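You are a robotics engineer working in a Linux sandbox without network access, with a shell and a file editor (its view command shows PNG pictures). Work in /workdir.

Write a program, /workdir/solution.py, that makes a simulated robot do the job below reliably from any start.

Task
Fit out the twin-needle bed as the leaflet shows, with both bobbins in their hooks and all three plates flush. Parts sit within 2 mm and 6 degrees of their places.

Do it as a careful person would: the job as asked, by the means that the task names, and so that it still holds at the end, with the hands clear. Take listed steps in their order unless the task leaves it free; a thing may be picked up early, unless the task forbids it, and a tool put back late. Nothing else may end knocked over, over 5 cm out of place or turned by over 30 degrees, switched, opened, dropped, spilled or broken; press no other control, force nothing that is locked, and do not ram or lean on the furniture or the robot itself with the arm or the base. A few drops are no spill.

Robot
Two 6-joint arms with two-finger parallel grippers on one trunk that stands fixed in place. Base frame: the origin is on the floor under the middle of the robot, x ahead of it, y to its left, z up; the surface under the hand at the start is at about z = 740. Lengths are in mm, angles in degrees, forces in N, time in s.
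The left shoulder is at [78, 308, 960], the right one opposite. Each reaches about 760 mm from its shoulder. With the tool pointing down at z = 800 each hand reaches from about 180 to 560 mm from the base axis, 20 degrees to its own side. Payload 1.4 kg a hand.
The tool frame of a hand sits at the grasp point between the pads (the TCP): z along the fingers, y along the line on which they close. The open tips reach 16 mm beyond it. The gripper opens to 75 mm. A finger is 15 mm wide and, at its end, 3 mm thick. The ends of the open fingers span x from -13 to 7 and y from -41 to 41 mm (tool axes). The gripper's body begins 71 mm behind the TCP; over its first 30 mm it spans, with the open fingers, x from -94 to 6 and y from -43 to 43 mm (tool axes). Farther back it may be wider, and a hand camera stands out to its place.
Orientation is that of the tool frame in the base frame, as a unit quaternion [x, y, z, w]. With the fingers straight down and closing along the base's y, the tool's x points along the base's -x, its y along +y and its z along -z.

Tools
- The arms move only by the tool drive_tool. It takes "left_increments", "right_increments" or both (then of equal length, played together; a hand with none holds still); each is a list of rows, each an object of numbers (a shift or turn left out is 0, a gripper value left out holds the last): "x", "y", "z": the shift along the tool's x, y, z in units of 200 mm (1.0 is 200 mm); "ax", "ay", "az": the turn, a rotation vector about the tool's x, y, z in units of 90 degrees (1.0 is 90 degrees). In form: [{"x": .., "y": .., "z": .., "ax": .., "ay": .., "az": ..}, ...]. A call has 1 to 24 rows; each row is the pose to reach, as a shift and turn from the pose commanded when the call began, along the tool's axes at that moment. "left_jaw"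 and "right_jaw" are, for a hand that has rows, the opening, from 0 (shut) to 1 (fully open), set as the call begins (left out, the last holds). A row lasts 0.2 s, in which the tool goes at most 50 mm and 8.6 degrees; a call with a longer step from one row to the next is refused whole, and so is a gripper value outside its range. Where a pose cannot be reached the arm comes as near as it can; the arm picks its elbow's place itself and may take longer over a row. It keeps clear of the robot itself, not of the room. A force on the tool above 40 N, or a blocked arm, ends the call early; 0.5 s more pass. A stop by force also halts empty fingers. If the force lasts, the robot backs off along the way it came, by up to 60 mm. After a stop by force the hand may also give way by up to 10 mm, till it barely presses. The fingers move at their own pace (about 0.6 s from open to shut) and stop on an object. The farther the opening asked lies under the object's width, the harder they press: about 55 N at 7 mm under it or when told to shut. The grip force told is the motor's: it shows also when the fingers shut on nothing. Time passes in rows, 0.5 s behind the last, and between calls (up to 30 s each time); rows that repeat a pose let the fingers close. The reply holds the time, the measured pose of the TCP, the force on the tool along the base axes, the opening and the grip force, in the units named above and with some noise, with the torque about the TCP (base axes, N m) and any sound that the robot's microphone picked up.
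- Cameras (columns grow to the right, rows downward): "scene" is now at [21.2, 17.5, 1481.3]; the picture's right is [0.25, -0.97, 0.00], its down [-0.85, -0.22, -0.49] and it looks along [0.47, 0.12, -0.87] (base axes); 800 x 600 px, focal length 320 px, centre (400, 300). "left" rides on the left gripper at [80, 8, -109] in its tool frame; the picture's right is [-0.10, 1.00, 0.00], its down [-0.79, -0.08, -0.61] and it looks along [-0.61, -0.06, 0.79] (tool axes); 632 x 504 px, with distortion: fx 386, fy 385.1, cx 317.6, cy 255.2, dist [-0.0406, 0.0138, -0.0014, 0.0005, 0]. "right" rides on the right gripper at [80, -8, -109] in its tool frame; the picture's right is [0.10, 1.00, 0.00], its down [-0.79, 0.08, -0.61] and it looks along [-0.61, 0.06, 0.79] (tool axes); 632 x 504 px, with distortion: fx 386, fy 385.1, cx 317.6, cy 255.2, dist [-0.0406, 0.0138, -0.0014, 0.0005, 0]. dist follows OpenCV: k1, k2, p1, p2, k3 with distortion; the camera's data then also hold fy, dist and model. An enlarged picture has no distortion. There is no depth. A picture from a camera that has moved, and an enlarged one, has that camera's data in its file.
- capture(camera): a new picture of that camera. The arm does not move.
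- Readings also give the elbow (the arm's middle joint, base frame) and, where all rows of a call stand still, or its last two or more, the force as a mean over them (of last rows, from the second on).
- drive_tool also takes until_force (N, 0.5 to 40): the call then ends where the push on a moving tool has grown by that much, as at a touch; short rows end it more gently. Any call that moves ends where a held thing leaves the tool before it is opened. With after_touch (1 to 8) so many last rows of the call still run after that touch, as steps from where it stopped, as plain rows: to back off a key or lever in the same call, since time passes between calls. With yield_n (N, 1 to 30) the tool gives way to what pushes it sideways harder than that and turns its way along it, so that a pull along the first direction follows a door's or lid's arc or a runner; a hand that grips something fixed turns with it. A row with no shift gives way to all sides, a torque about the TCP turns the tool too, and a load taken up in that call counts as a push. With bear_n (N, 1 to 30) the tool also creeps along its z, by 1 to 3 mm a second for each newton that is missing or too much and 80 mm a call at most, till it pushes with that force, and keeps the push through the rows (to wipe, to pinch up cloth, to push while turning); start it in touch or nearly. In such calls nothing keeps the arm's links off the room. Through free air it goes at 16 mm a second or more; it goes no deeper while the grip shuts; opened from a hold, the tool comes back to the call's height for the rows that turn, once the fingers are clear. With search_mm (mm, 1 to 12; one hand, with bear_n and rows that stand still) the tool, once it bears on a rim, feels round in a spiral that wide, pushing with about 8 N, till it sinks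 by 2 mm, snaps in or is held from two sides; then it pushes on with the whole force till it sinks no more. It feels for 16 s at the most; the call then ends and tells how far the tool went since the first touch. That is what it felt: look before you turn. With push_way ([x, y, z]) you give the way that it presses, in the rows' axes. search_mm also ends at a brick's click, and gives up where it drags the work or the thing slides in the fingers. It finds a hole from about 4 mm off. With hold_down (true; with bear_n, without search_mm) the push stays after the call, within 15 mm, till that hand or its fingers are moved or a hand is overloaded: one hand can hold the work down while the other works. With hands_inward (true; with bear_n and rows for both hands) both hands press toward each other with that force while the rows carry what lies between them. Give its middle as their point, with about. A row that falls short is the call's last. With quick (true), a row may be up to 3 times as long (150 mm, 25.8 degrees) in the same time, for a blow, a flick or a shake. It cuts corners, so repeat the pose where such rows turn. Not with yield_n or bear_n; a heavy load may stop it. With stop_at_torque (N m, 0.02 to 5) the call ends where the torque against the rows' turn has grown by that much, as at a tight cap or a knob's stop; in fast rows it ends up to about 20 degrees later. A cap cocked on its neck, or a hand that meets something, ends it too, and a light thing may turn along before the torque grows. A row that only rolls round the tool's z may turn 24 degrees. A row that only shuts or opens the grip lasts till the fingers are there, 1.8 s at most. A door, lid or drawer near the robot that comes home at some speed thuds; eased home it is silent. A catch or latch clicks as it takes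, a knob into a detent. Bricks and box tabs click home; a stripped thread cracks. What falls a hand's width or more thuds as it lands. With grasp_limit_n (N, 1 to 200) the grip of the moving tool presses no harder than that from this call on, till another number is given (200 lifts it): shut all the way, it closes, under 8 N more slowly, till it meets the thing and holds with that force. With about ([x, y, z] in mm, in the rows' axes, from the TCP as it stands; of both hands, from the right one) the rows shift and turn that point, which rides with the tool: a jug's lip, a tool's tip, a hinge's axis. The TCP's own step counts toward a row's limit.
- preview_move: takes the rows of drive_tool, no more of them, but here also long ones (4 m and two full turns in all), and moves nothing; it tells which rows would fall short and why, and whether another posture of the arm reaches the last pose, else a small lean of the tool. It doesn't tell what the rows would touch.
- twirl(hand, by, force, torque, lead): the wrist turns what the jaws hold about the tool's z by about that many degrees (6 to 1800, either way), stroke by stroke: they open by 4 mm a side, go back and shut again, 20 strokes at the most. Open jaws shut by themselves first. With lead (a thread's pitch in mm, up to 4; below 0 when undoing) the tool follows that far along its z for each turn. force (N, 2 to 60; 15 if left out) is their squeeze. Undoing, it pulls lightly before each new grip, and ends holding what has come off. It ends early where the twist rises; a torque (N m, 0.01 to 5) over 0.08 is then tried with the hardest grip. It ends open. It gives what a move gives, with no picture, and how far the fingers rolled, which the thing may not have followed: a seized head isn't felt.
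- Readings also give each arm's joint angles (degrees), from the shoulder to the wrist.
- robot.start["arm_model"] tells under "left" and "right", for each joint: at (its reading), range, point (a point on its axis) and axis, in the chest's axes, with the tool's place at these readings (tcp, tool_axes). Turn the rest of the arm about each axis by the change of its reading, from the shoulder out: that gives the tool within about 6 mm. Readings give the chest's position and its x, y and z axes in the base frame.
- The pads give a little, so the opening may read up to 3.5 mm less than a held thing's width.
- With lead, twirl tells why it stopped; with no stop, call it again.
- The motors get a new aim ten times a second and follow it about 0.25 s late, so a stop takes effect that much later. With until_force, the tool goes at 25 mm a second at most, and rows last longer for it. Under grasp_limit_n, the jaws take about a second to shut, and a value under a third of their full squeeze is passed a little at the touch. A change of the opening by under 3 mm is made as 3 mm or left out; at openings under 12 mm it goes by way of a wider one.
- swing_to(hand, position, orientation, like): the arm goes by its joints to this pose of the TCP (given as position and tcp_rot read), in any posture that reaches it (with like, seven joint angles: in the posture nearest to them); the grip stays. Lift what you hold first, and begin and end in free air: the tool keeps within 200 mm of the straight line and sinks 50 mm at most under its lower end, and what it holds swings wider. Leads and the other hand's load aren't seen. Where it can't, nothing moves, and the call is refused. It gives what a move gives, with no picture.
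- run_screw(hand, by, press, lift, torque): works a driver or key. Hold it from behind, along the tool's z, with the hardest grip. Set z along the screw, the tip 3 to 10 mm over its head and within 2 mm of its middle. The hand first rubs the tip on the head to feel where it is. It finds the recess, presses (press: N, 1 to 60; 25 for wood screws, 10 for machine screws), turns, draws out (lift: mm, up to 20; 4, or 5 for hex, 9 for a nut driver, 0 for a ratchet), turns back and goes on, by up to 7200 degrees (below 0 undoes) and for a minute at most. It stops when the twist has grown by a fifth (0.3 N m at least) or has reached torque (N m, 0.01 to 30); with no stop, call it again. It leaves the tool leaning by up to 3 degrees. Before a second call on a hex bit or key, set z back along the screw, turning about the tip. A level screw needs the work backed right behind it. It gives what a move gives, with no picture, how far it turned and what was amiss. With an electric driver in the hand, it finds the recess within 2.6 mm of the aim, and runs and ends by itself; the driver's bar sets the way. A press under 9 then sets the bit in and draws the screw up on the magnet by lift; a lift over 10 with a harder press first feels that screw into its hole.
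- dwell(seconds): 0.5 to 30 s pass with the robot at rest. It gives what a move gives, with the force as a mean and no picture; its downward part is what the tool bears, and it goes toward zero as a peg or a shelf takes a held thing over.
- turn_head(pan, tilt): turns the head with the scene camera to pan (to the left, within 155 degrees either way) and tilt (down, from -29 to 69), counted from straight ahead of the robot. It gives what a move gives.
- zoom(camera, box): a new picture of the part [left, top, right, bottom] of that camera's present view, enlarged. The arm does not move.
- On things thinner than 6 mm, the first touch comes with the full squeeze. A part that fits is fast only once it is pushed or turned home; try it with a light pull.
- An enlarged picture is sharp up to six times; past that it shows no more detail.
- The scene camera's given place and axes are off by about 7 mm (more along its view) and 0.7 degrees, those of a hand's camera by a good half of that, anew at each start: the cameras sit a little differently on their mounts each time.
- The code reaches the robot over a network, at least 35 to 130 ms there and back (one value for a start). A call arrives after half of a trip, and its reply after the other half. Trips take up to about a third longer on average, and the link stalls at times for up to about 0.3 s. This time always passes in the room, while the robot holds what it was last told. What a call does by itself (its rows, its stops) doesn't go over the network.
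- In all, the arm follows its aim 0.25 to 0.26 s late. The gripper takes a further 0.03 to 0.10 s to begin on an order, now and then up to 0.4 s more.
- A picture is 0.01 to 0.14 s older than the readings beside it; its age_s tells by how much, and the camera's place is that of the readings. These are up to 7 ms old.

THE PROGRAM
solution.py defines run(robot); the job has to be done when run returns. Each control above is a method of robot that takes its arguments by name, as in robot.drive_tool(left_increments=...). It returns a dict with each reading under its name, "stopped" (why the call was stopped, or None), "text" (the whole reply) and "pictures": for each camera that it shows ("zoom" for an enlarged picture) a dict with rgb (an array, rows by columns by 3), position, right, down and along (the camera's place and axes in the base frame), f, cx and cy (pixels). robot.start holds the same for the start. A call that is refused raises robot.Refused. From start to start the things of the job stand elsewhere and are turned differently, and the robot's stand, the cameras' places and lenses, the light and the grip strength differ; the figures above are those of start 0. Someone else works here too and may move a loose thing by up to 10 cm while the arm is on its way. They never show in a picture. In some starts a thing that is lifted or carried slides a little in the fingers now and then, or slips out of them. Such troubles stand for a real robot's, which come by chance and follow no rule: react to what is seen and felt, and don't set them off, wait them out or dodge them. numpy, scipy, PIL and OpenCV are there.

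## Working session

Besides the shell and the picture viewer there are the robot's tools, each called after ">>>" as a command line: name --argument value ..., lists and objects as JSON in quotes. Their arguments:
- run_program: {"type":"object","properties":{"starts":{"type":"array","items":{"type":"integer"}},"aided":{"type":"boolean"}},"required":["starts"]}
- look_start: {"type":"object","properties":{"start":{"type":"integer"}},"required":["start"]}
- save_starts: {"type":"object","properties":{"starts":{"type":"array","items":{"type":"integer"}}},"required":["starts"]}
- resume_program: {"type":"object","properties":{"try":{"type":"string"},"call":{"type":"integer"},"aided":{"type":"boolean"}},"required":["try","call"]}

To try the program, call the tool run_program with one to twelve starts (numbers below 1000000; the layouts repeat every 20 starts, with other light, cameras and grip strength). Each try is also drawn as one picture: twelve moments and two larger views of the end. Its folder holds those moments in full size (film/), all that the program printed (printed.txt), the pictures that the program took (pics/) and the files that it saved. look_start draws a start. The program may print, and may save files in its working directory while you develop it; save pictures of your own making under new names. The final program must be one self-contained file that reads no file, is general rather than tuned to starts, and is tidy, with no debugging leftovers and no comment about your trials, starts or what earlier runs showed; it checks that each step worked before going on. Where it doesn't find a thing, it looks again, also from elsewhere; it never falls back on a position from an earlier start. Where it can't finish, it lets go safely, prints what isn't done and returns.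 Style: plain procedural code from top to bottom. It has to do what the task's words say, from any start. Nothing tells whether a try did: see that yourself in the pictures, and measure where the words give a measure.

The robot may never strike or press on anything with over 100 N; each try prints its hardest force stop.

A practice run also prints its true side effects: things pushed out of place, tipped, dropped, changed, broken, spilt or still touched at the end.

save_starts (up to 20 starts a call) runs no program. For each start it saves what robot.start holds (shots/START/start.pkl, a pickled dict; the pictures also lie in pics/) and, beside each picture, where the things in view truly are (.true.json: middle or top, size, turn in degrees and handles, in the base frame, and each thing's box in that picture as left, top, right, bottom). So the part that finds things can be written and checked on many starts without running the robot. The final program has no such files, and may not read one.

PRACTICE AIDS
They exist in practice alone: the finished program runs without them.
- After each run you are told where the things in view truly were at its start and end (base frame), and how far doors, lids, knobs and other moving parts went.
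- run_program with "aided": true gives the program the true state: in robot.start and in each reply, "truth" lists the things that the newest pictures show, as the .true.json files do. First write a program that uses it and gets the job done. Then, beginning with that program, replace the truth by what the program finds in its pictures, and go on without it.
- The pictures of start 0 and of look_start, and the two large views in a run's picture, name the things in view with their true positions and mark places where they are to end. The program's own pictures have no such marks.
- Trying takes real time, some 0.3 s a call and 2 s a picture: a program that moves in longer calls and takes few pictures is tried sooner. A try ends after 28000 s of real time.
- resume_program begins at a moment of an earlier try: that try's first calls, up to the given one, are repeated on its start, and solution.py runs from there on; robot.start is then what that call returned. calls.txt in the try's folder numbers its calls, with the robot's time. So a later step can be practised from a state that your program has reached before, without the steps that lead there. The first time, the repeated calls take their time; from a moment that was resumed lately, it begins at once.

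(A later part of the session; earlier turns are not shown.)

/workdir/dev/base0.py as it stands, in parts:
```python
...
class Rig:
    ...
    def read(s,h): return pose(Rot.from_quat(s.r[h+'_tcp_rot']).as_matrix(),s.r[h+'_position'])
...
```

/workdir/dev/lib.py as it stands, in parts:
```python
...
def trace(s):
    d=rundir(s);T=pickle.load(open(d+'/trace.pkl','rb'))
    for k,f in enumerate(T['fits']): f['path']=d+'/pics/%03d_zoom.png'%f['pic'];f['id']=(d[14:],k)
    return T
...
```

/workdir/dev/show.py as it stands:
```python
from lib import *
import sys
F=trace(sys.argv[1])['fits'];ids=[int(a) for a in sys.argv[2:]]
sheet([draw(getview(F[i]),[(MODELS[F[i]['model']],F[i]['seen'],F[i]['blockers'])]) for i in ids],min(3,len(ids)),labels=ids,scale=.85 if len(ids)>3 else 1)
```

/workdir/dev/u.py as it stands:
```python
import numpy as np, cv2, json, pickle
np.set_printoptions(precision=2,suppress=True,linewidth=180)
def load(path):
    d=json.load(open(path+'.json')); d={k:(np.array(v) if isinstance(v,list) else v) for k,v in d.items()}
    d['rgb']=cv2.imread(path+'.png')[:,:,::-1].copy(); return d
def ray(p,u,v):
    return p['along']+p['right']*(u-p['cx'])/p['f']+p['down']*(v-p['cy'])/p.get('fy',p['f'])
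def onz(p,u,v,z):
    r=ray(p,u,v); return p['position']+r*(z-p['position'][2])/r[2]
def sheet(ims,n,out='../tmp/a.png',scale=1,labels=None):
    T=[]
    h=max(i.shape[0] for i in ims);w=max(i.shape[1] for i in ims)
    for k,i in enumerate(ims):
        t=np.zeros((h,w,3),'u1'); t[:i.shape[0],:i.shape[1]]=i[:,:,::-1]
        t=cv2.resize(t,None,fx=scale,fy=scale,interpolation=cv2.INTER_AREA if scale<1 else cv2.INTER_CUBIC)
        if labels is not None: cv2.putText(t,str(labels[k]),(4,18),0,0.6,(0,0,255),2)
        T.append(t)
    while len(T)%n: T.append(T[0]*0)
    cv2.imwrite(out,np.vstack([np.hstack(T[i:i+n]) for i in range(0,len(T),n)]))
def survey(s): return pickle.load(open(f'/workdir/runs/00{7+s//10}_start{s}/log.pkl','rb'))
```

```bash
cd /workdir && sed 's/  */ /g' runs/011_start18/trace.txt | cut -c1-170 | head -130; sed -n 20,32p runs/011_start18/calls.txt | cut -c1-250
```

```text
 2 3 travel left [310. 430. 960.] off [ 0.9 0.6 4.4 0.38 -0.65 -0.02] w 75.0
 4 8 travel right [ 310. -430. 960.] off [-0.9 -0.7 -2.4 0.1 0.55 -0.3 ] w 75.0
 6 9 #0 loc fingers pic 7 sup 0.81 [-2.53 -1.62 2.11 0.16 -0.25 -0.04]
 7 9 #1 loc fingers pic 8 sup 0.90 [ 1.53 -3.17 -0.74 0.2 0.23 -0.15]
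 14 9 survey True [539.33 151.57 801. ]
 14 9 INSTALL bobbin
 14 9 found bobbin [([475.0, -101.0, 746.0], 0, 0), ([419.0, -78.0, 746.0], 6, 0)]
 14 9 PICK bobbin left cost 19 lean 18 w 26 [418.5 -77.52 745.52] -39 [539.54 203.57 781.5 ] -15
 16 20 travel left [415.64 -75.2 807.4 ] off [ 0.46 0.6 -0.7 0.12 0.07 0.51] w 75.0
 17 20 #2 loc bobbin pic 18 sup 0.69 [ 3.26 -0.74 13.72 -6.17 -1.3 -0.01]
 17 20 anchor [ 1.08 -5.14 0.24] [3.31 1.38 0.05]
 18 22 travel left [418.89 -75.96 797.12] off [-0.31 -0.09 -1.29 0.2 -0.17 -0.25] w 48.0
 19 22 #3 loc bobbin pic 20 sup 0.64 [ 1.56 0.49 1.24 0.01 -0.04 0. ]
 19 22 anchor [ 1.11 -5.14 0.24] [3.27 1.4 0.05]
 19 22 miss 13.5 [ 5.44 -3.13 -13.47 -0.19 0.13 0.25]
 20 24 travel left [420.46 -75.46 785.37] off [ 0.95 -0.77 1.07 0.02 -0.17 -0.01] w 48.0
 21 26 pulse [ 0. 0.47 0. 0. 0. -0.15] [ 0. 0.1 0. 0. 0. -0.2]
 22 27 pulse [ 0. 0.33 0. -0.11 0. 0.13] [-0.1 0.1 0. -0.3 0. 0.3]
 23 28 pulse [ 0. 0.22 0. 0.23 0.08 -0.11] [ 0. 0.3 0. 0.5 0.1 -0.1]
 24 30 pulse [ 0. -0.09 0. -0.37 0.21 -0.11] [-0.1 0. 0. 0. 0.1 -0.2]
 25 31 pulse [ 0. 0. 0. -0.36 0.28 0.14] [ 0. 0. 0. -0.3 0.2 0.3]
 26 32 pulse [ 0. -0.1 0. 0. 0. -0.23] [ 0. 0. 0. 0. 0. -0.3]
 27 32 #4 loc bobbin pic 28 sup 0.33 [-0.24 -1.66 -0.65 -2.12 -2.23 -0. ]
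 27 32 picked None
 28 35 jaws 46 45.0
 29 38 travel left [420.11 -75.74 803.54] off [ 0.3 0. -1.8 0.29 0.14 0.03] w 45.0
 30 43 travel left [310. 430. 960.] off [-1.79 0.66 -3.66 -0.28 0.71 0.17] w 45.0
 37 43 survey True [539.33 151.57 801. ]
 37 43 found bobbin [([475.0, -101.0, 745.0], 0, 0), ([419.0, -78.0, 745.0], 0, 0)]
 37 43 PICK bobbin left cost 15 lean 14 w 26 [418.56 -77.51 745.43] -30 [539.54 203.57 781.5 ] 0
 39 53 travel left [415.72 -75.87 807.15] off [ 0.99 1.53 -0.51 0.29 -0.03 0.57] w 75.0
 40 53 #5 loc bobbin pic 41 sup 0.76 [ 3.15 -1.55 14.33 -0.27 -0.11 -0. ]
 40 53 anchor [ 1.2 -5.36 0.27] [3.38 1.67 0.05]
 41 55 travel left [418.87 -77.41 797.48] off [ 1.83 -0.55 2.79 -0.24 -0.42 0.1 ] w 48.0
 42 55 #6 loc bobbin pic 43 sup 0.74 [0.64 0.86 0.21 0.26 0.2 0. ]
 42 55 anchor [ 1.06 -5.18 0.26] [3.34 1.35 0.06]
 42 55 miss 18.6 [ 3.63 -3.47 -18.62 0.49 0.62 -0.1 ]
 43 58 travel left [419.52 -76.55 784.69] off [ 0.05 0.07 0.07 -0.11 -0.11 0.05] w 48.0
 44 59 pulse [ 0. 0.37 0. -0.27 0. 0. ] [ 0. 0. 0. -1.2 0. 0. ]
 45 61 pulse [ 0. 0.33 0. 0.92 -0.08 0. ] [-0.1 0.3 0. 0.7 -0.1 0. ]
 46 62 pulse [0. 0. 0. 0.28 0.27 0. ] [0. 0. 0. 0. 0.3 0. ]
 47 62 #7 loc bobbin pic 48 sup 0.70 [-0.34 -0.02 0.04 0. 0.01 -0. ]
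 47 62 anchor [ 1.06 -5.18 0.26] [3.35 1.34 0.06]
 47 62 miss 0.8 [-1.15 0.56 -0.26 0.05 0.39 0.08]
 48 64 jaws 0 24.3
 49 64 #8 loc bobbin pic 50 sup 0.52 [ 0.55 -0.61 -1.97 -0.57 -0.65 -0. ]
 50 66 travel left [420.46 -77.38 796.06] off [ 0.7 0.1 -2.7 0.18 0.21 0.04] w 24.3
 50 66 picked [ 0.77 -0.26 -1.97 -0.17 -0.85 -0. ]
 51 71 travel left [535.84 203.77 856.75] off [ 2.52 -0.26 2.42 -0.08 -0.76 0.2 ] w 24.3
 52 71 #9 loc bobbin pic 53 sup 0.67 [-2.38 0.15 1.96 -0.04 1.38 -0. ]
 53 71 #10 loc bed pic 54 sup 0.84 [11.62 3.24 -0.88 0.65 0.02 0.4 ]
 53 71 #11 loc bed pic 54 sup 0.84 [ 0.01 -0. -0.01 0. -0. -0. ]
 53 71 anchor [-10.25 -7.66 0.59] [ 2.72 1.18 -0.35]
 53 71 watch [-10.84 -2.86 56.26 -0.77 0.59 -0.2 ]
 54 76 travel left [537.67 203.61 819.32] off [ 0.39 -0.66 -1.13 0.04 0.16 -0.23] w 24.3
 55 76 #12 loc bobbin pic 56 sup 0.89 [ 0.12 -0. -0.04 0.04 -0.25 -0. ]
 56 76 #13 fit bed pic 57 sup 0.83 [ 0.52 1.17 0.25 0.03 -0.04 0.07]
 56 76 anchor [-10.69 -8.82 0.31] [ 2.68 1.22 -0.42]
 56 76 watch [-0.01 -1.83 14.65 0.04 -0.05 -0.3 ]
 56 76 miss 5.1 [ 2.28 1.45 -3.75 -0.04 0.05 0.3 ]
 57 77 pulse [ 0. 0.46 0. -0.5 0. 2.19] [ 0. 0.8 0. -0.3 -0.1 2.5]
 58 79 pulse [ 0. -0.29 0. -0.23 0. 0.49] [ 0. -0.2 0. -0.4 0. 0.5]
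 59 80 pulse [ 0. 0. 0. 0.23 0. -0.43] [ 0. 0. 0. 0.3 0. -0.3]
 60 82 pulse [ 0. -0.07 0. 0. 0.64 -2.5 ] [ 0. 0. 0. 0. 0.6 -3. ]
 61 83 pulse [ 0. -0.09 0. 0. 0. 0.53] [0. 0. 0. 0. 0. 0.3]
 62 83 #14 loc bobbin pic 63 sup 0.81 [ 0.08 -0. 0.25 -0.03 -0.91 -0.01]
 63 83 #15 fit bed pic 64 sup 0.84 [-0.06 -0.2 -0.05 0.04 -0.09 -0.07]
 63 83 anchor [-10.67 -8.6 0.33] [ 2.62 1.3 -0.35]
 63 83 watch [ 0.66 -0.22 10.61 0.54 -0.87 -0.17]
 63 83 miss 0.5 [ 0.24 0.07 0.29 -0.54 0.87 0.17]
 64 86 sink 11.6 -> [ -0.2 0.2 -10.5 0. 0.7 0.02]
 65 86 #16 loc bobbin pic 66 sup 0.57 [-0.03 -0. 0.1 -0.05 -0.3 -0. ]
 66 86 #17 fit bed pic 67 sup 0.80 [-0.28 -0.01 -0.29 -0.15 0.24 -0. ]
 66 86 anchor [-10.4 -8.6 0.75] [ 2.82 1.09 -0.35]
 66 86 watch [ 0.53 0.04 0.62 0.65 -0.71 -0.16]
 66 86 inserted True
 67 88 jaws 31 31.4
 68 91 travel left [538.4 203.5 825.65] off [-0.8 0.1 -1.8 0. 0.23 0.01] w 31.4
 69 91 #18 fit bed pic 70 sup 0.83 [ 0.13 0.05 0.59 -0.02 -0.09 0.06]
 69 91 anchor [-10.44 -8.67 0.19] [ 2.82 1.19 -0.41]
 70 91 #19 loc bobbin pic 71 sup 0.83 [ 0.91 0.11 -0.78 0.03 -0.09 0. ]
 70 91 inspect [ 0.91 0.11 -0.78 0.03 -0.09 0. ]
 70 91 installed True
 70 91 INSTALL bobbin
 70 91 found bobbin [([475.0, -101.0, 745.0], 0, 0), ([419.0, -78.0, 745.0], 0, 0)]
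 70 91 PICK bobbin left cost 15 lean 14 w 26 [418.56 -77.51 745.43] -30 [539.13 99.57 781.5 ] -15
 71 97 travel left [415.72 -75.87 807.15] off [-2.06 -0.3 -3.46 0.14 0.72 -0.1 ] w 74.7
 72 97 #20 loc bobbin pic 73 sup 0.09 [-6.62 -3.54 4.49 -0.37 -1.13 0. ]
 72 97 picked None
 73 99 jaws 46 45.6
 74 102 travel left [413.36 -76.57 825.69] off [-0.5 0.7 -2.8 0.45 0.36 0.07] w 45.6
 75 107 travel left [310. 430. 960.] off [-0.04 0.83 -2.71 -0.15 0.6 -0.13] w 45.6
 82 107 survey True [539.33 151.57 801. ]
 82 107 found bobbin [([475.0, -101.0, 746.0], 12, 0)]
 82 107 PICK bobbin left cost 27 lean 26 w 26 [ 474.76 -101.28 745.67] -33 [539.13 99.57 781.5 ] -15
 84 117 travel left [470.96 -98.82 807.62] off [-0.7 0.25 -3.23 0.24 0.33 -0.05] w 74.6
 85 117 #21 loc bobbin pic 86 sup 0.71 [-7.24 -3.58 15.58 -0.58 0.05 -0. ]
 85 117 anchor [-10.48 -9.1 0.25] [ 3.28 1.54 -0.41]
 86 119 travel left [ 463.72 -102.39 799.2 ] off [-1.2 1.19 -4.05 0.33 0.37 0.07] w 49.6
 87 119 #22 loc bobbin pic 88 sup 0.66 [-0.8 -1.08 0.34 0.09 -0.03 -0. ]
 87 119 anchor [-10.46 -9.05 0.25] [ 3.19 1.5 -0.41]
 87 119 miss 11.6 [ 3.47 -5.17 -11.57 -0.24 -0.4 -0.07]
 88 121 travel left [ 462.92 -103.48 786.54] off [ 1.62 -0.27 2.11 -0.15 -0.1 0.01] w 49.6
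 89 123 pulse [ 0. 0.54 0. -0.11 -0.25 0. ] [ 0.1 1. 0. 0. -0.3 0. ]
 90 124 pulse [ 0. -0.5 0. 0. -0.25 0. ] [ 0. 0. 0. 0. -0.2 0.1]
 91 126 pulse [ 0. -0.46 0. 0. -0.27 0. ] [ 0. -0.3 -0.1 0. -0.1 0. ]
 92 127 pulse [ 0. -0.19 0. 0. -0.09 0. ] [ 0. 0. 0.1 0. -0.1 0. ]
 93 128 pulse [ 0. -0.19 0. 0. -0.11 0. ] [ 0. -0.1 -0.1 0. -0.1 0. ]
 94 130 pulse [ 0. -0.08 0. 0. 0. 0.15] [ 0. -0.1 0. 0. 0. 0.2]
 95 130 #23 loc bobbin pic 96 sup 0.65 [0.65 0.59 0.12 0.04 0.03 0. ]
 95 130 anchor [-10.47 -9.03 0.24] [ 3.18 1.45 -0.41]
 95 130 miss 0.6 [ 0.6 0.83 -0.56 0.29 -0.5 0.3 ]
 96 133 jaws 0 24.2
 97 133 #24 loc bobbin pic 98 sup 0.55 [-0.44 0.27 -0.26 0.26 -0.31 -0. ]
 98 135 travel left [ 463.13 -103.83 798.14] off [-0.3 0.6 -4.1 0.41 0.49 -0.05] w 24.2
 98 135 picked [-0.51 -0.01 -0.26 0.39 -0.12 0. ]
 99 139 travel left [535.35 100.76 855.22] off [ 0.88 2.01 -0.77 0.32 0.34 0.56] w 24.2
 100 139 #25 loc bobbin pic 101 sup 0.80 [ 0.2 -0.12 -0.28 -0.38 -0.04 0. ]
 101 139 #26 loc bed pic 102 sup 0.84 [ 0.67 -1.52 1.95 0.3 0.03 -0.56]
 101 139 #27 loc bed pic 102 sup 0.84 [ 0. -0. -0. 0. 0. -0.]
 101 139 anchor [-10.7 -7.27 -1.46] [2.91 1.33 0.15]
 101 139 watch [ 0.76 3.72 48.73 -0.36 0.27 1.12]
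 102 142 !! STOPPED drive_tool stopped in row 5 (left hand): the held thing left the tool; the commanded pose is now the measured one
 103 143 travel left [535.16 100.74 820.1 ] off [ 2.04 1.88 11.74 0.01 -0.01 0.38] w 0.0
 103 143 inserted False
 104 145 jaws 31 31.0
 105 148 travel left [537.3 102.83 853.94] off [-0.5 0.6 -2.3 0.03 0. -0.11] w 31.0
 106 148 #28 fit bed pic 107 sup 0.83 [-0.2 -0.14 0.04 0.12 -0.08 0.02]
 106 148 anchor [-10.46 -7.02 -1.39] [2.77 1.36 0.13]
 107 148 #29 loc bobbin pic 108 sup 0.16 [-6.14 2.23 -5.05 1.11 3.03 -0.03]
20 24.1 s drive_tool
21 25.5 s drive_tool
22 26.9 s drive_tool
23 28.3 s drive_tool
24 29.7 s drive_tool
25 31.1 s drive_tool
26 32.5 s drive_tool
27 32.5 s zoom
28 34.6 s drive_tool
29 37.6 s drive_tool
30 42.9 s drive_tool
31 43.0 s capture
32 43.1 s zoom
```

View /workdir/start0/pics/000_scene.png

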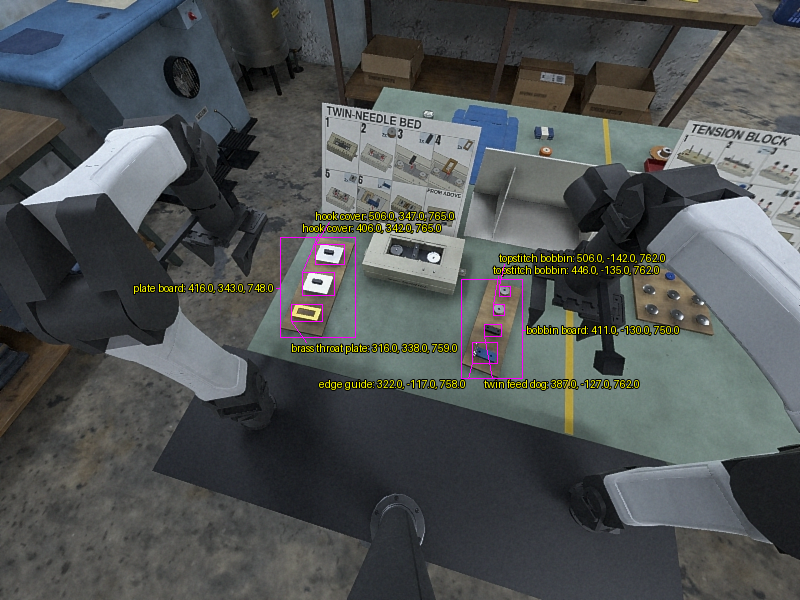

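```bash
cd /workdir/dev && python show.py 18 4 7 8 9 24 25
```

```text
[ WARN:0@0.232] global loadsave.cpp:275 findDecoder imread_('/workdir/runs/011_start18/pics/028_zoom.png'): can't open/read file: check file path/integrity
Traceback (most recent call last):
  File "/workdir/dev/show.py", line 4, in <module>
    sheet([draw(getview(F[i]),[(MODELS[F[i]['model']],F[i]['seen'],F[i]['blockers'])]) for i in ids],min(3,len(ids)),labels=ids,scale=.85 if len(ids)>3 else 1)
                ~~~~~~~^^^^^^
  File "/workdir/dev/lib.py", line 39, in getview
    def getview(f): return dict(f['view'],image=cv2.GaussianBlur(cv2.imread(f['path'])[:,:,::-1].astype('f4'),(0,0),.6))
                                                                 ~~~~~~~~~~~~~~~~~~~~~^^^^^^^^^^
TypeError: 'NoneType' object is not subscriptable
```

View /workdir/tmp/a.png

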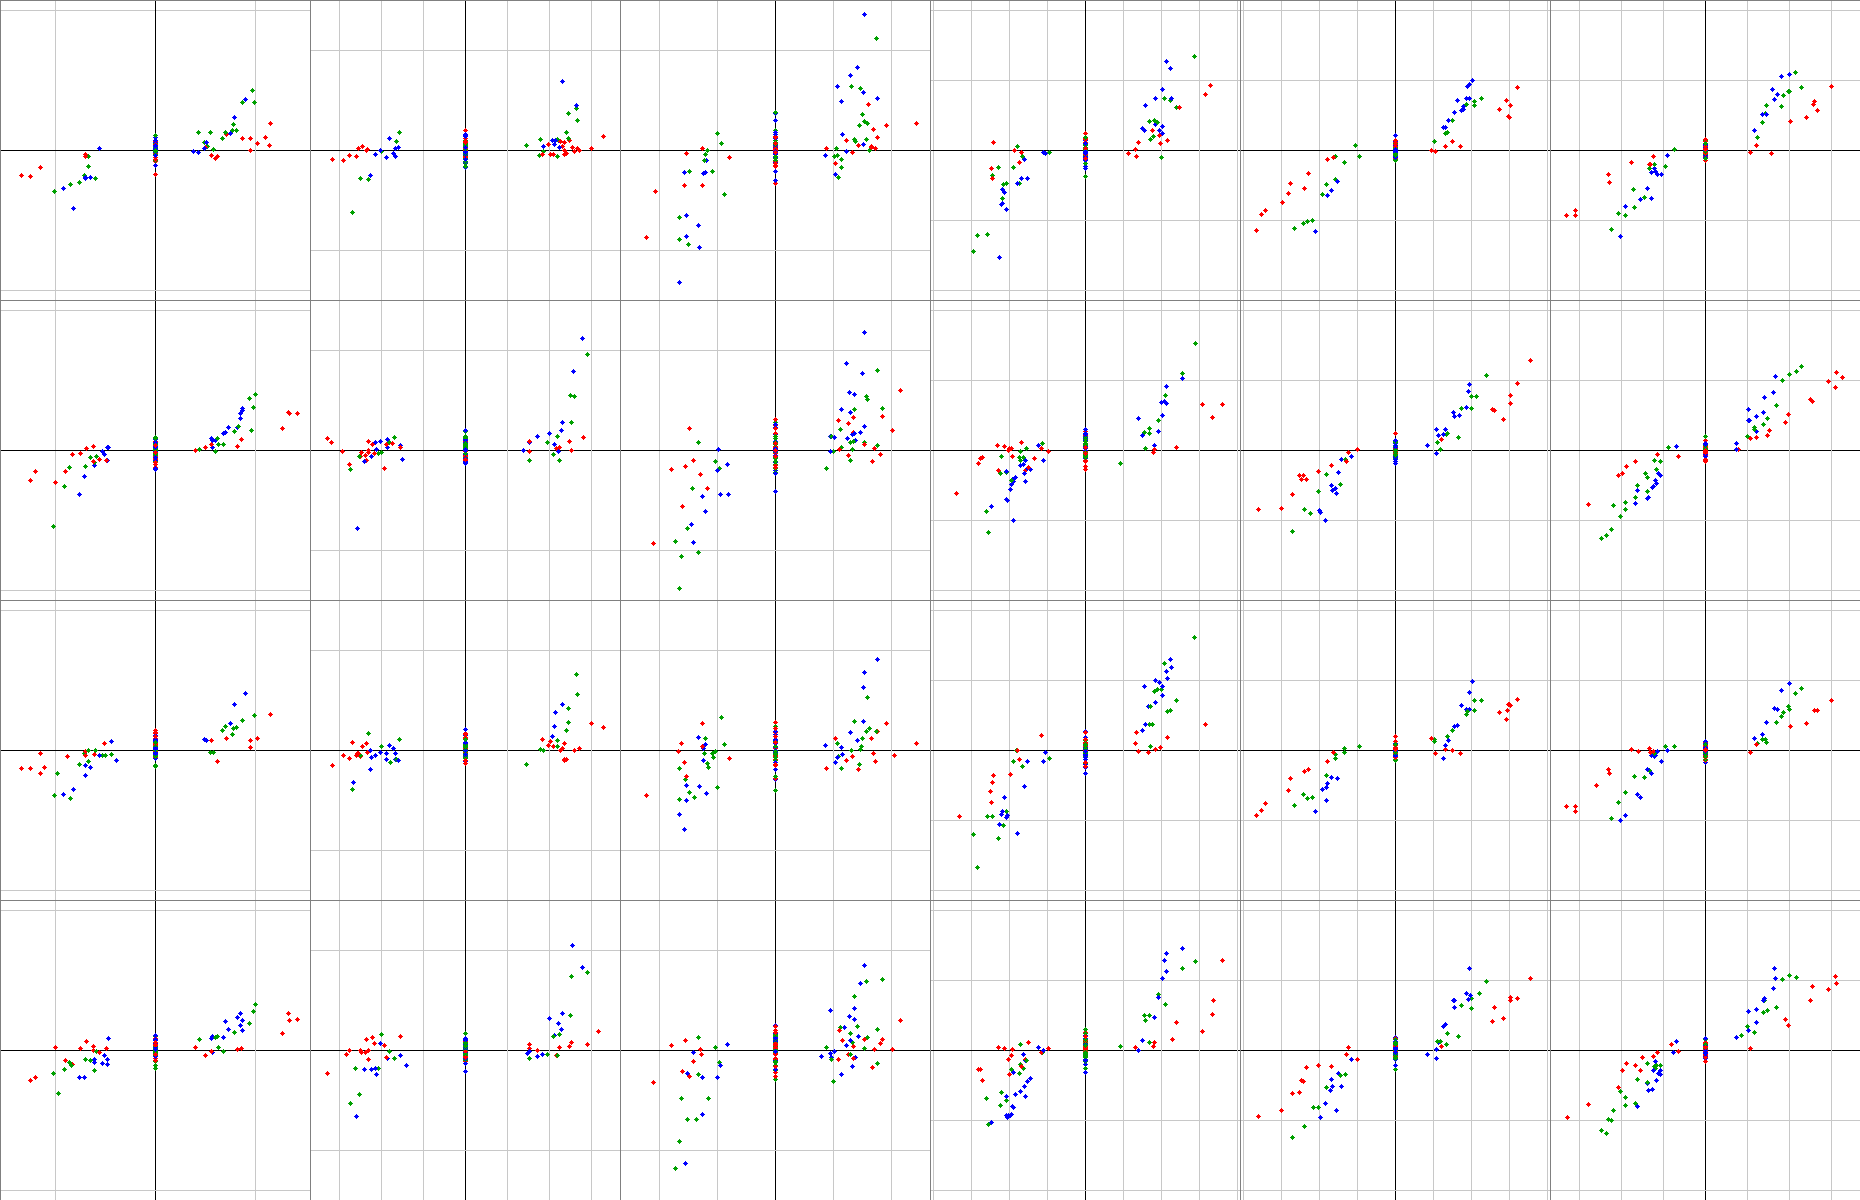

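```bash
cd /workdir && ls runs/011_start18/pics | grep png | tr '\n' ' '; echo; head -8 runs/011_start18/calls.txt; grep -c zoom runs/011_start18/calls.txt; ls runs/011_start18/film
```

```text
000_left.png 000_right.png 000_scene.png 007_zoom.png 008_zoom.png 009_scene.png 010_zoom.png 011_zoom.png 012_zoom.png 013_zoom.png 014_zoom.png 015_zoom.png 019_zoom.png 021_zoom.png 031_zoom.png 037_scene.png 038_zoom.png 039_zoom.png 040_zoom.png 041_zoom.png 042_zoom.png 043_zoom.png 047_zoom.png 049_zoom.png 055_zoom.png 058_zoom.png 062_zoom.png 063_zoom.png 065_zoom.png 066_zoom.png 074_zoom.png 075_zoom.png 077_zoom.png 078_zoom.png 082_zoom.png 083_zoom.png 086_zoom.png 091_scene.png 092_zoom.png 093_zoom.png 094_zoom.png 095_zoom.png 096_zoom.png 097_zoom.png 101_zoom.png 103_zoom.png 113_zoom.png 115_zoom.png 119_zoom.png 120_zoom.png 126_zoom.png 127_zoom.png 129_scene.png 130_zoom.png 131_zoom.png 132_zoom.png 133_zoom.png 134_zoom.png 135_zoom.png 138_zoom.png 140_zoom.png 151_zoom.png 163_zoom.png 174_zoom.png 185_zoom.png 191_scene.png 192_zoom.png 193_zoom.png 194_zoom.png 195_zoom.png 196_zoom.png 197_zoom.png 199_zoom.png 201_zoom.png 212_zoom.png 223_zoom.png 234_zoom.png 245_zoom.png 
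1 0.8 s swing_to
2 3.2 s drive_tool
3 4.2 s swing_to
4 7.8 s drive_tool
5 9.0 s turn_head
6 9.1 s zoom
7 9.2 s zoom
8 9.3 s capture
70
00_0s.png
01_18s.png
02_43s.png
03_58s.png
04_83s.png
05_102s.png
06_130s.png
07_152s.png
08_188s.png
09_223s.png
10_267s.png
11_301s.png
```

```bash
cd /workdir/dev && python - <<'E'
s=open('lib.py').read()
s=s.replace("""    for k,f in enumerate(T['fits']): f['path']=d+'/pics/%03d_zoom.png'%f['pic'];f['id']=(d[14:],k)""",
"""    P=dict(zip([int(l.split()[0])+1 for l in open(d+'/calls.txt') if l.split()[-1]=='zoom'],sorted(glob.glob(d+'/pics/*_zoom.png'),key=lambda p:int(p.split('/')[-1].split('_')[0]))))
    for k,f in enumerate(T['fits']): f['path']=P.get(f['pic']);f['id']=(d[14:],k)""")
open('lib.py','w').write(s)
E
python show.py 18 4 7 8 9 24 25
```

```text
(no output)
```

View /workdir/tmp/a.png

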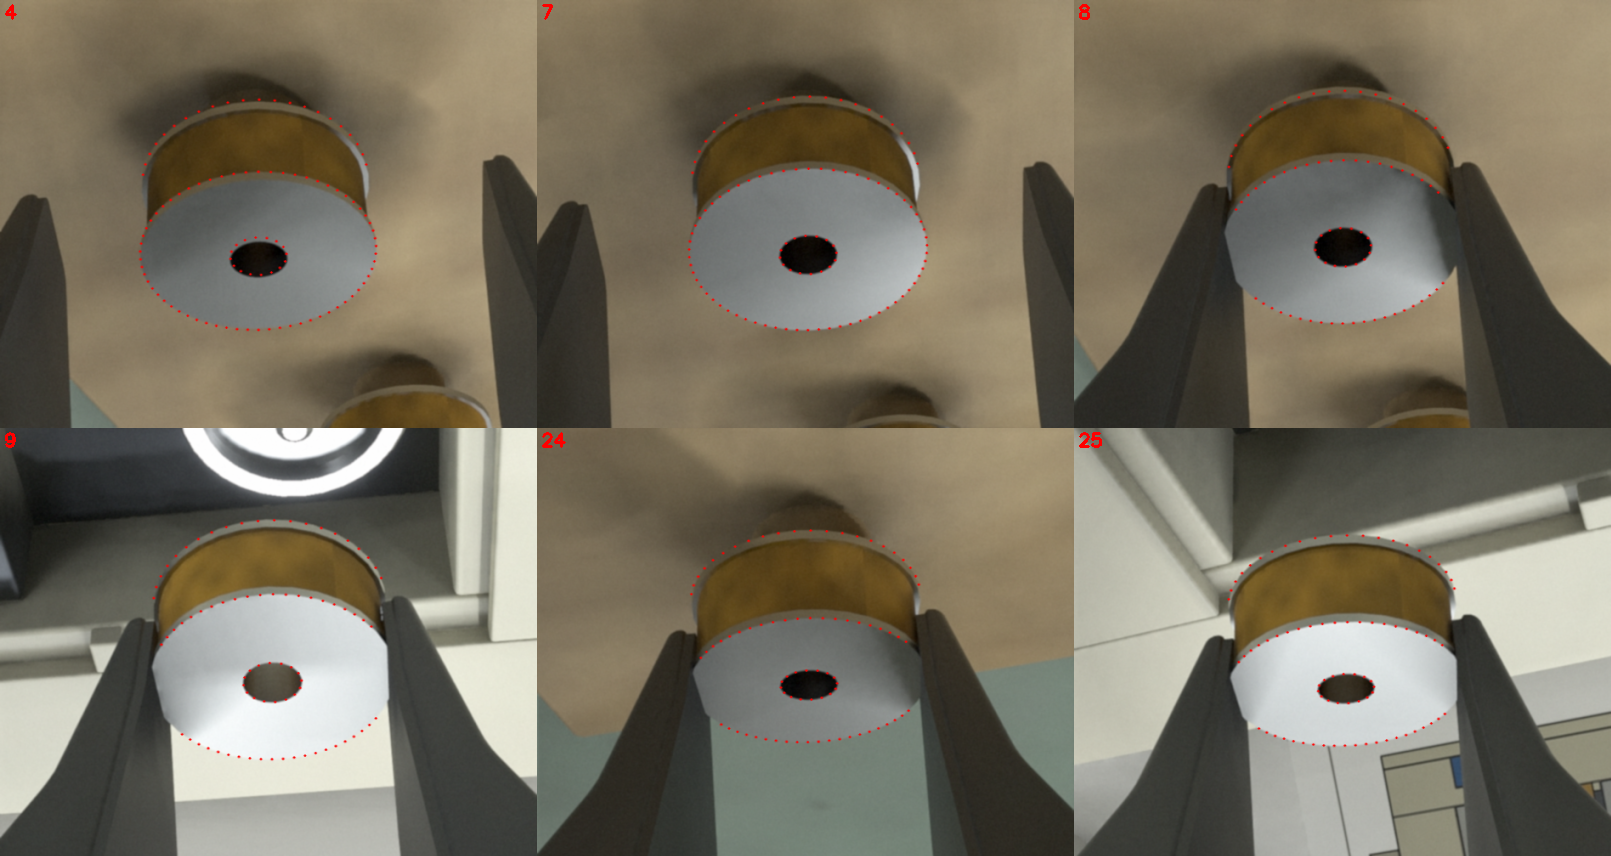

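```bash
cd /workdir && sed 's/  */ /g' runs/011_start4/trace.txt | grep -v pulse | grep -v anchor | cut -c1-150 | head -75
```

```text
 2 5 travel left [310. 430. 960.] off [ 1. 0.8 -3.7 -0.3 0.63 -0.07] w 75.0
 4 9 travel right [ 310. -430. 960.] off [ 3.6 -0.2 -2.3 0.37 0.37 -0.48] w 75.0
 6 10 #0 loc fingers pic 7 sup 0.78 [ 0.74 -2.46 4.9 0.02 -0.23 0.33]
 7 10 #1 loc fingers pic 8 sup 0.87 [-1.72 0.5 -2.55 0.17 0.53 -0.16]
 14 10 survey True [541.02 114.04 801. ]
 14 10 INSTALL bobbin
 14 10 found bobbin [([545.0, -145.0, 745.0], 0, 0), ([599.0, -166.0, 749.0], 12, 0)]
 14 10 PICK bobbin right cost 21 lean 14 w 26 [ 545.15 -145.33 745.27] 15 [360. 20. 740.] 45
 15 20 travel right [ 541.98 -146.18 806.99] off [-3.28 2.58 -1.79 -0.09 0.66 -0.39] w 75.0
 16 20 #2 loc bobbin pic 17 sup 0.64 [ 7.33 4.36 12.88 1.1 -7.69 0.01]
 17 22 travel right [ 549.32 -141.83 795.87] off [-1.19 -0.86 -1.71 -0.03 0.24 -0.43] w 48.0
 18 22 #3 loc bobbin pic 19 sup 0.46 [-1.8 3.38 3.25 -0.08 0.18 0. ]
 18 22 miss 11.0 [ 3.64 5.67 -11.03 -0.05 -0.06 0.43]
 19 25 travel right [ 547.52 -138.45 786.12] off [-1.29 -0.79 -1.27 -0.12 0.15 -0.21] w 48.0
 26 33 #4 loc bobbin pic 27 sup 0.55 [-1.31 -0.43 0.04 -0.18 0.3 -0. ]
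 26 33 miss 1.4 [-2.17 -0.93 -0.02 -0.43 0.46 0.06]
 28 35 #5 loc bobbin pic 29 sup 0.42 [ 0.02 0.22 -0.29 0.79 -2.3 -0. ]
 28 35 miss 0.9 [-0.67 -0.48 -0.15 0.41 -2.19 0.07]
 29 37 jaws 0 24.3
 30 37 #6 loc bobbin pic 31 sup 0.47 [ 0.73 0.46 -1.62 -0.03 -0.92 0.01]
 31 39 travel right [ 547.99 -138.3 797.13] off [ 0.5 -0.4 -3. -0.01 0.11 0. ] w 24.3
 31 39 picked [ 0.88 0.25 -1.58 -0.27 -0.88 0. ]
 32 44 !! STOPPED drive_tool stopped in row 20 (right hand): the held thing left the tool; the commanded pose is now the measured one
 33 45 travel right [357.56 17.06 777.36] off [-2.87 0.44 -1.43 0.04 0.42 0.18] w 0.0
 34 50 travel right [ 310. -430. 960.] off [-3.11 1.2 -2.87 0.55 0.44 -0.08] w 0.0
 41 50 survey True [541.02 114.04 801. ]
 41 50 found bobbin [([601.0, -167.0, 747.0], 12, 0)]
 41 50 PICK bobbin right cost 22 lean 14 w 26 [ 600.61 -166.78 747.29] 12 [390. 30. 740.] 45
 43 60 travel right [ 597.41 -167.46 809.01] off [-1.02 0.26 1.42 -0.11 0.03 -0.51] w 74.9
 44 60 #7 loc bobbin pic 45 sup 0.62 [ 7.6 2.3 13.58 -0.41 1.83 0. ]
 45 63 travel right [ 605. -165.16 798.59] off [ 5.41 -4.9 5.42 0.43 -1.21 -0.73] w 47.0
 46 63 #8 loc bobbin pic 47 sup 0.44 [ 6.65 -5.98 0.51 -0.17 0.6 0. ]
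 46 63 miss 21.0 [ 7.84 0.53 -20.98 -0.6 1.81 0.73]
 47 65 travel right [ 611.65 -171.14 786.1 ] off [-12.28 -4.14 -15.34 -0.62 3.06 -0.42] w 46.9
 55 76 #9 loc bobbin pic 56 sup 0.29 [ 4.89 -4.93 0.31 0.27 -2.69 0. ]
 55 76 picked None
 56 78 jaws 46 47.0
 57 81 travel right [ 612.07 -172.48 805.56] off [-28.1 -7.8 -24.8 -1.62 6.67 0.16] w 47.0
 58 86 travel right [ 310. -430. 960.] off [ 1.07 -0.98 6.26 -0.41 -1.19 -0.52] w 47.0
 65 86 survey True [541.02 114.04 801. ]
 65 86 found bobbin [([596.0, -169.0, 746.0], 12, 0)]
 65 86 PICK bobbin right cost 23 lean 14 w 26 [ 595.79 -169.14 746.13] 12 [390. 30. 740.] 45
 67 96 travel right [ 592.58 -169.83 807.85] off [-0.92 2.35 -2.09 -0.17 0.33 -0.31] w 75.0
 68 96 #10 loc bobbin pic 69 sup 0.51 [ 9.84 -3. 13.03 0.43 -2.48 -0.02]
 69 98 travel right [ 602.42 -172.82 796.88] off [-2.03 0.59 -2.9 -0.05 0.29 -0.16] w 48.0
 70 98 #11 loc bobbin pic 71 sup 0.42 [-2.12 6.35 2.6 -0.38 2.02 0. ]
 70 98 miss 10.4 [ 4.07 6.77 -10.43 -0.34 1.73 0.16]
 71 100 travel right [ 600.3 -166.47 786.49] off [ 2.56 1.72 3.12 0.15 -0.68 0.18] w 48.0
 80 112 #12 loc bobbin pic 81 sup 0.48 [ 3.33 -4.81 0.47 -0.12 0.24 -0. ]
 80 112 miss 2.8 [ 2.26 -4.21 0.54 0.3 0.51 0.22]
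 89 124 #13 loc bobbin pic 90 sup 0.42 [ 8.74 -7.71 -1.18 -0.37 0.06 -0. ]
 89 124 miss 11.2 [13.07 -7.03 11.25 0.83 -3.74 -0.02]
 98 136 #14 loc bobbin pic 99 sup 0.53 [-1.84 3.41 -1.76 -0.05 0.18 -0. ]
 98 136 miss 10.8 [ 8.89 5.98 10.83 1.07 -3.5 -0.1 ]
 107 148 #15 loc bobbin pic 108 sup 0.58 [-0.92 -2.99 3.54 0.27 -0.3 0. ]
 108 150 jaws 0 24.6
 109 150 #16 loc bobbin pic 110 sup 0.17 [ 1.01 0.25 2.72 0.91 -3.78 -0.09]
 110 152 travel right [ 606.93 -175.77 787.55] off [-5. -1.9 -6.6 -0.47 1.24 -0.02] w 24.6
 110 152 picked None
 111 154 jaws 46 45.6
 112 157 travel right [ 606.13 -178.07 808.55] off [-30.4 -8.6 -29. -1.6 7.59 0.17] w 45.6
 113 162 travel right [ 310. -430. 960.] off [ 2.43 2.73 8.15 -0.71 -1.18 -0.25] w 45.6
 120 162 survey True [541.02 114.04 801. ]
 120 162 found bobbin []
 120 162 installed False
 120 162 wall 144 cpu 15
```

View /workdir/runs/011_start4/film.png

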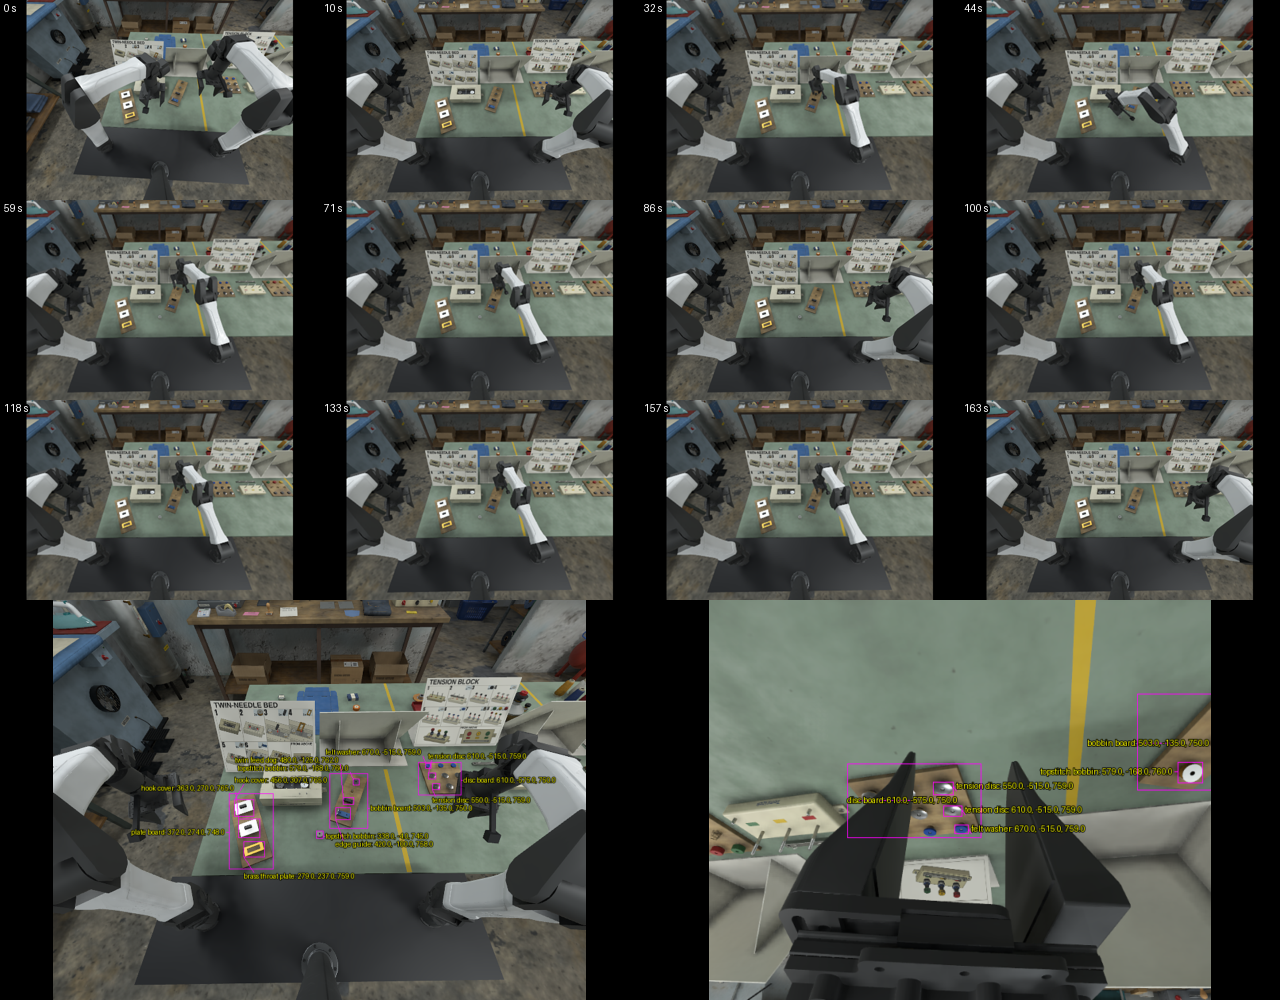

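View /workdir/runs/011_start4/pics/009_scene.png

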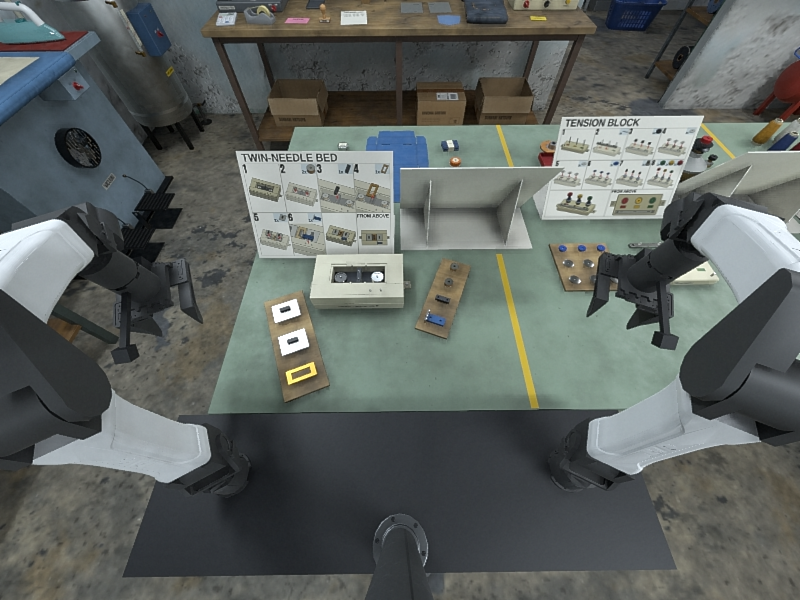

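```bash
cd /workdir/dev && python - <<'E'
from lib import *
import json
ims=[cv2.imread(p)[:,:,::-1][130:380,330:630] for p in sorted(glob.glob('/workdir/runs/011_start4/film/*.png'))]
sheet([ims[i] for i in (1,2,4,5,8,10)],3,scale=2)
print([ (t.get('name')) for t in json.load(open(glob.glob('/workdir/shots/4/pics/*scene.true.json')[0]))])
E
```

```text
Traceback (most recent call last):
  File "<stdin>", line 5, in <module>
AttributeError: 'str' object has no attribute 'get'
```

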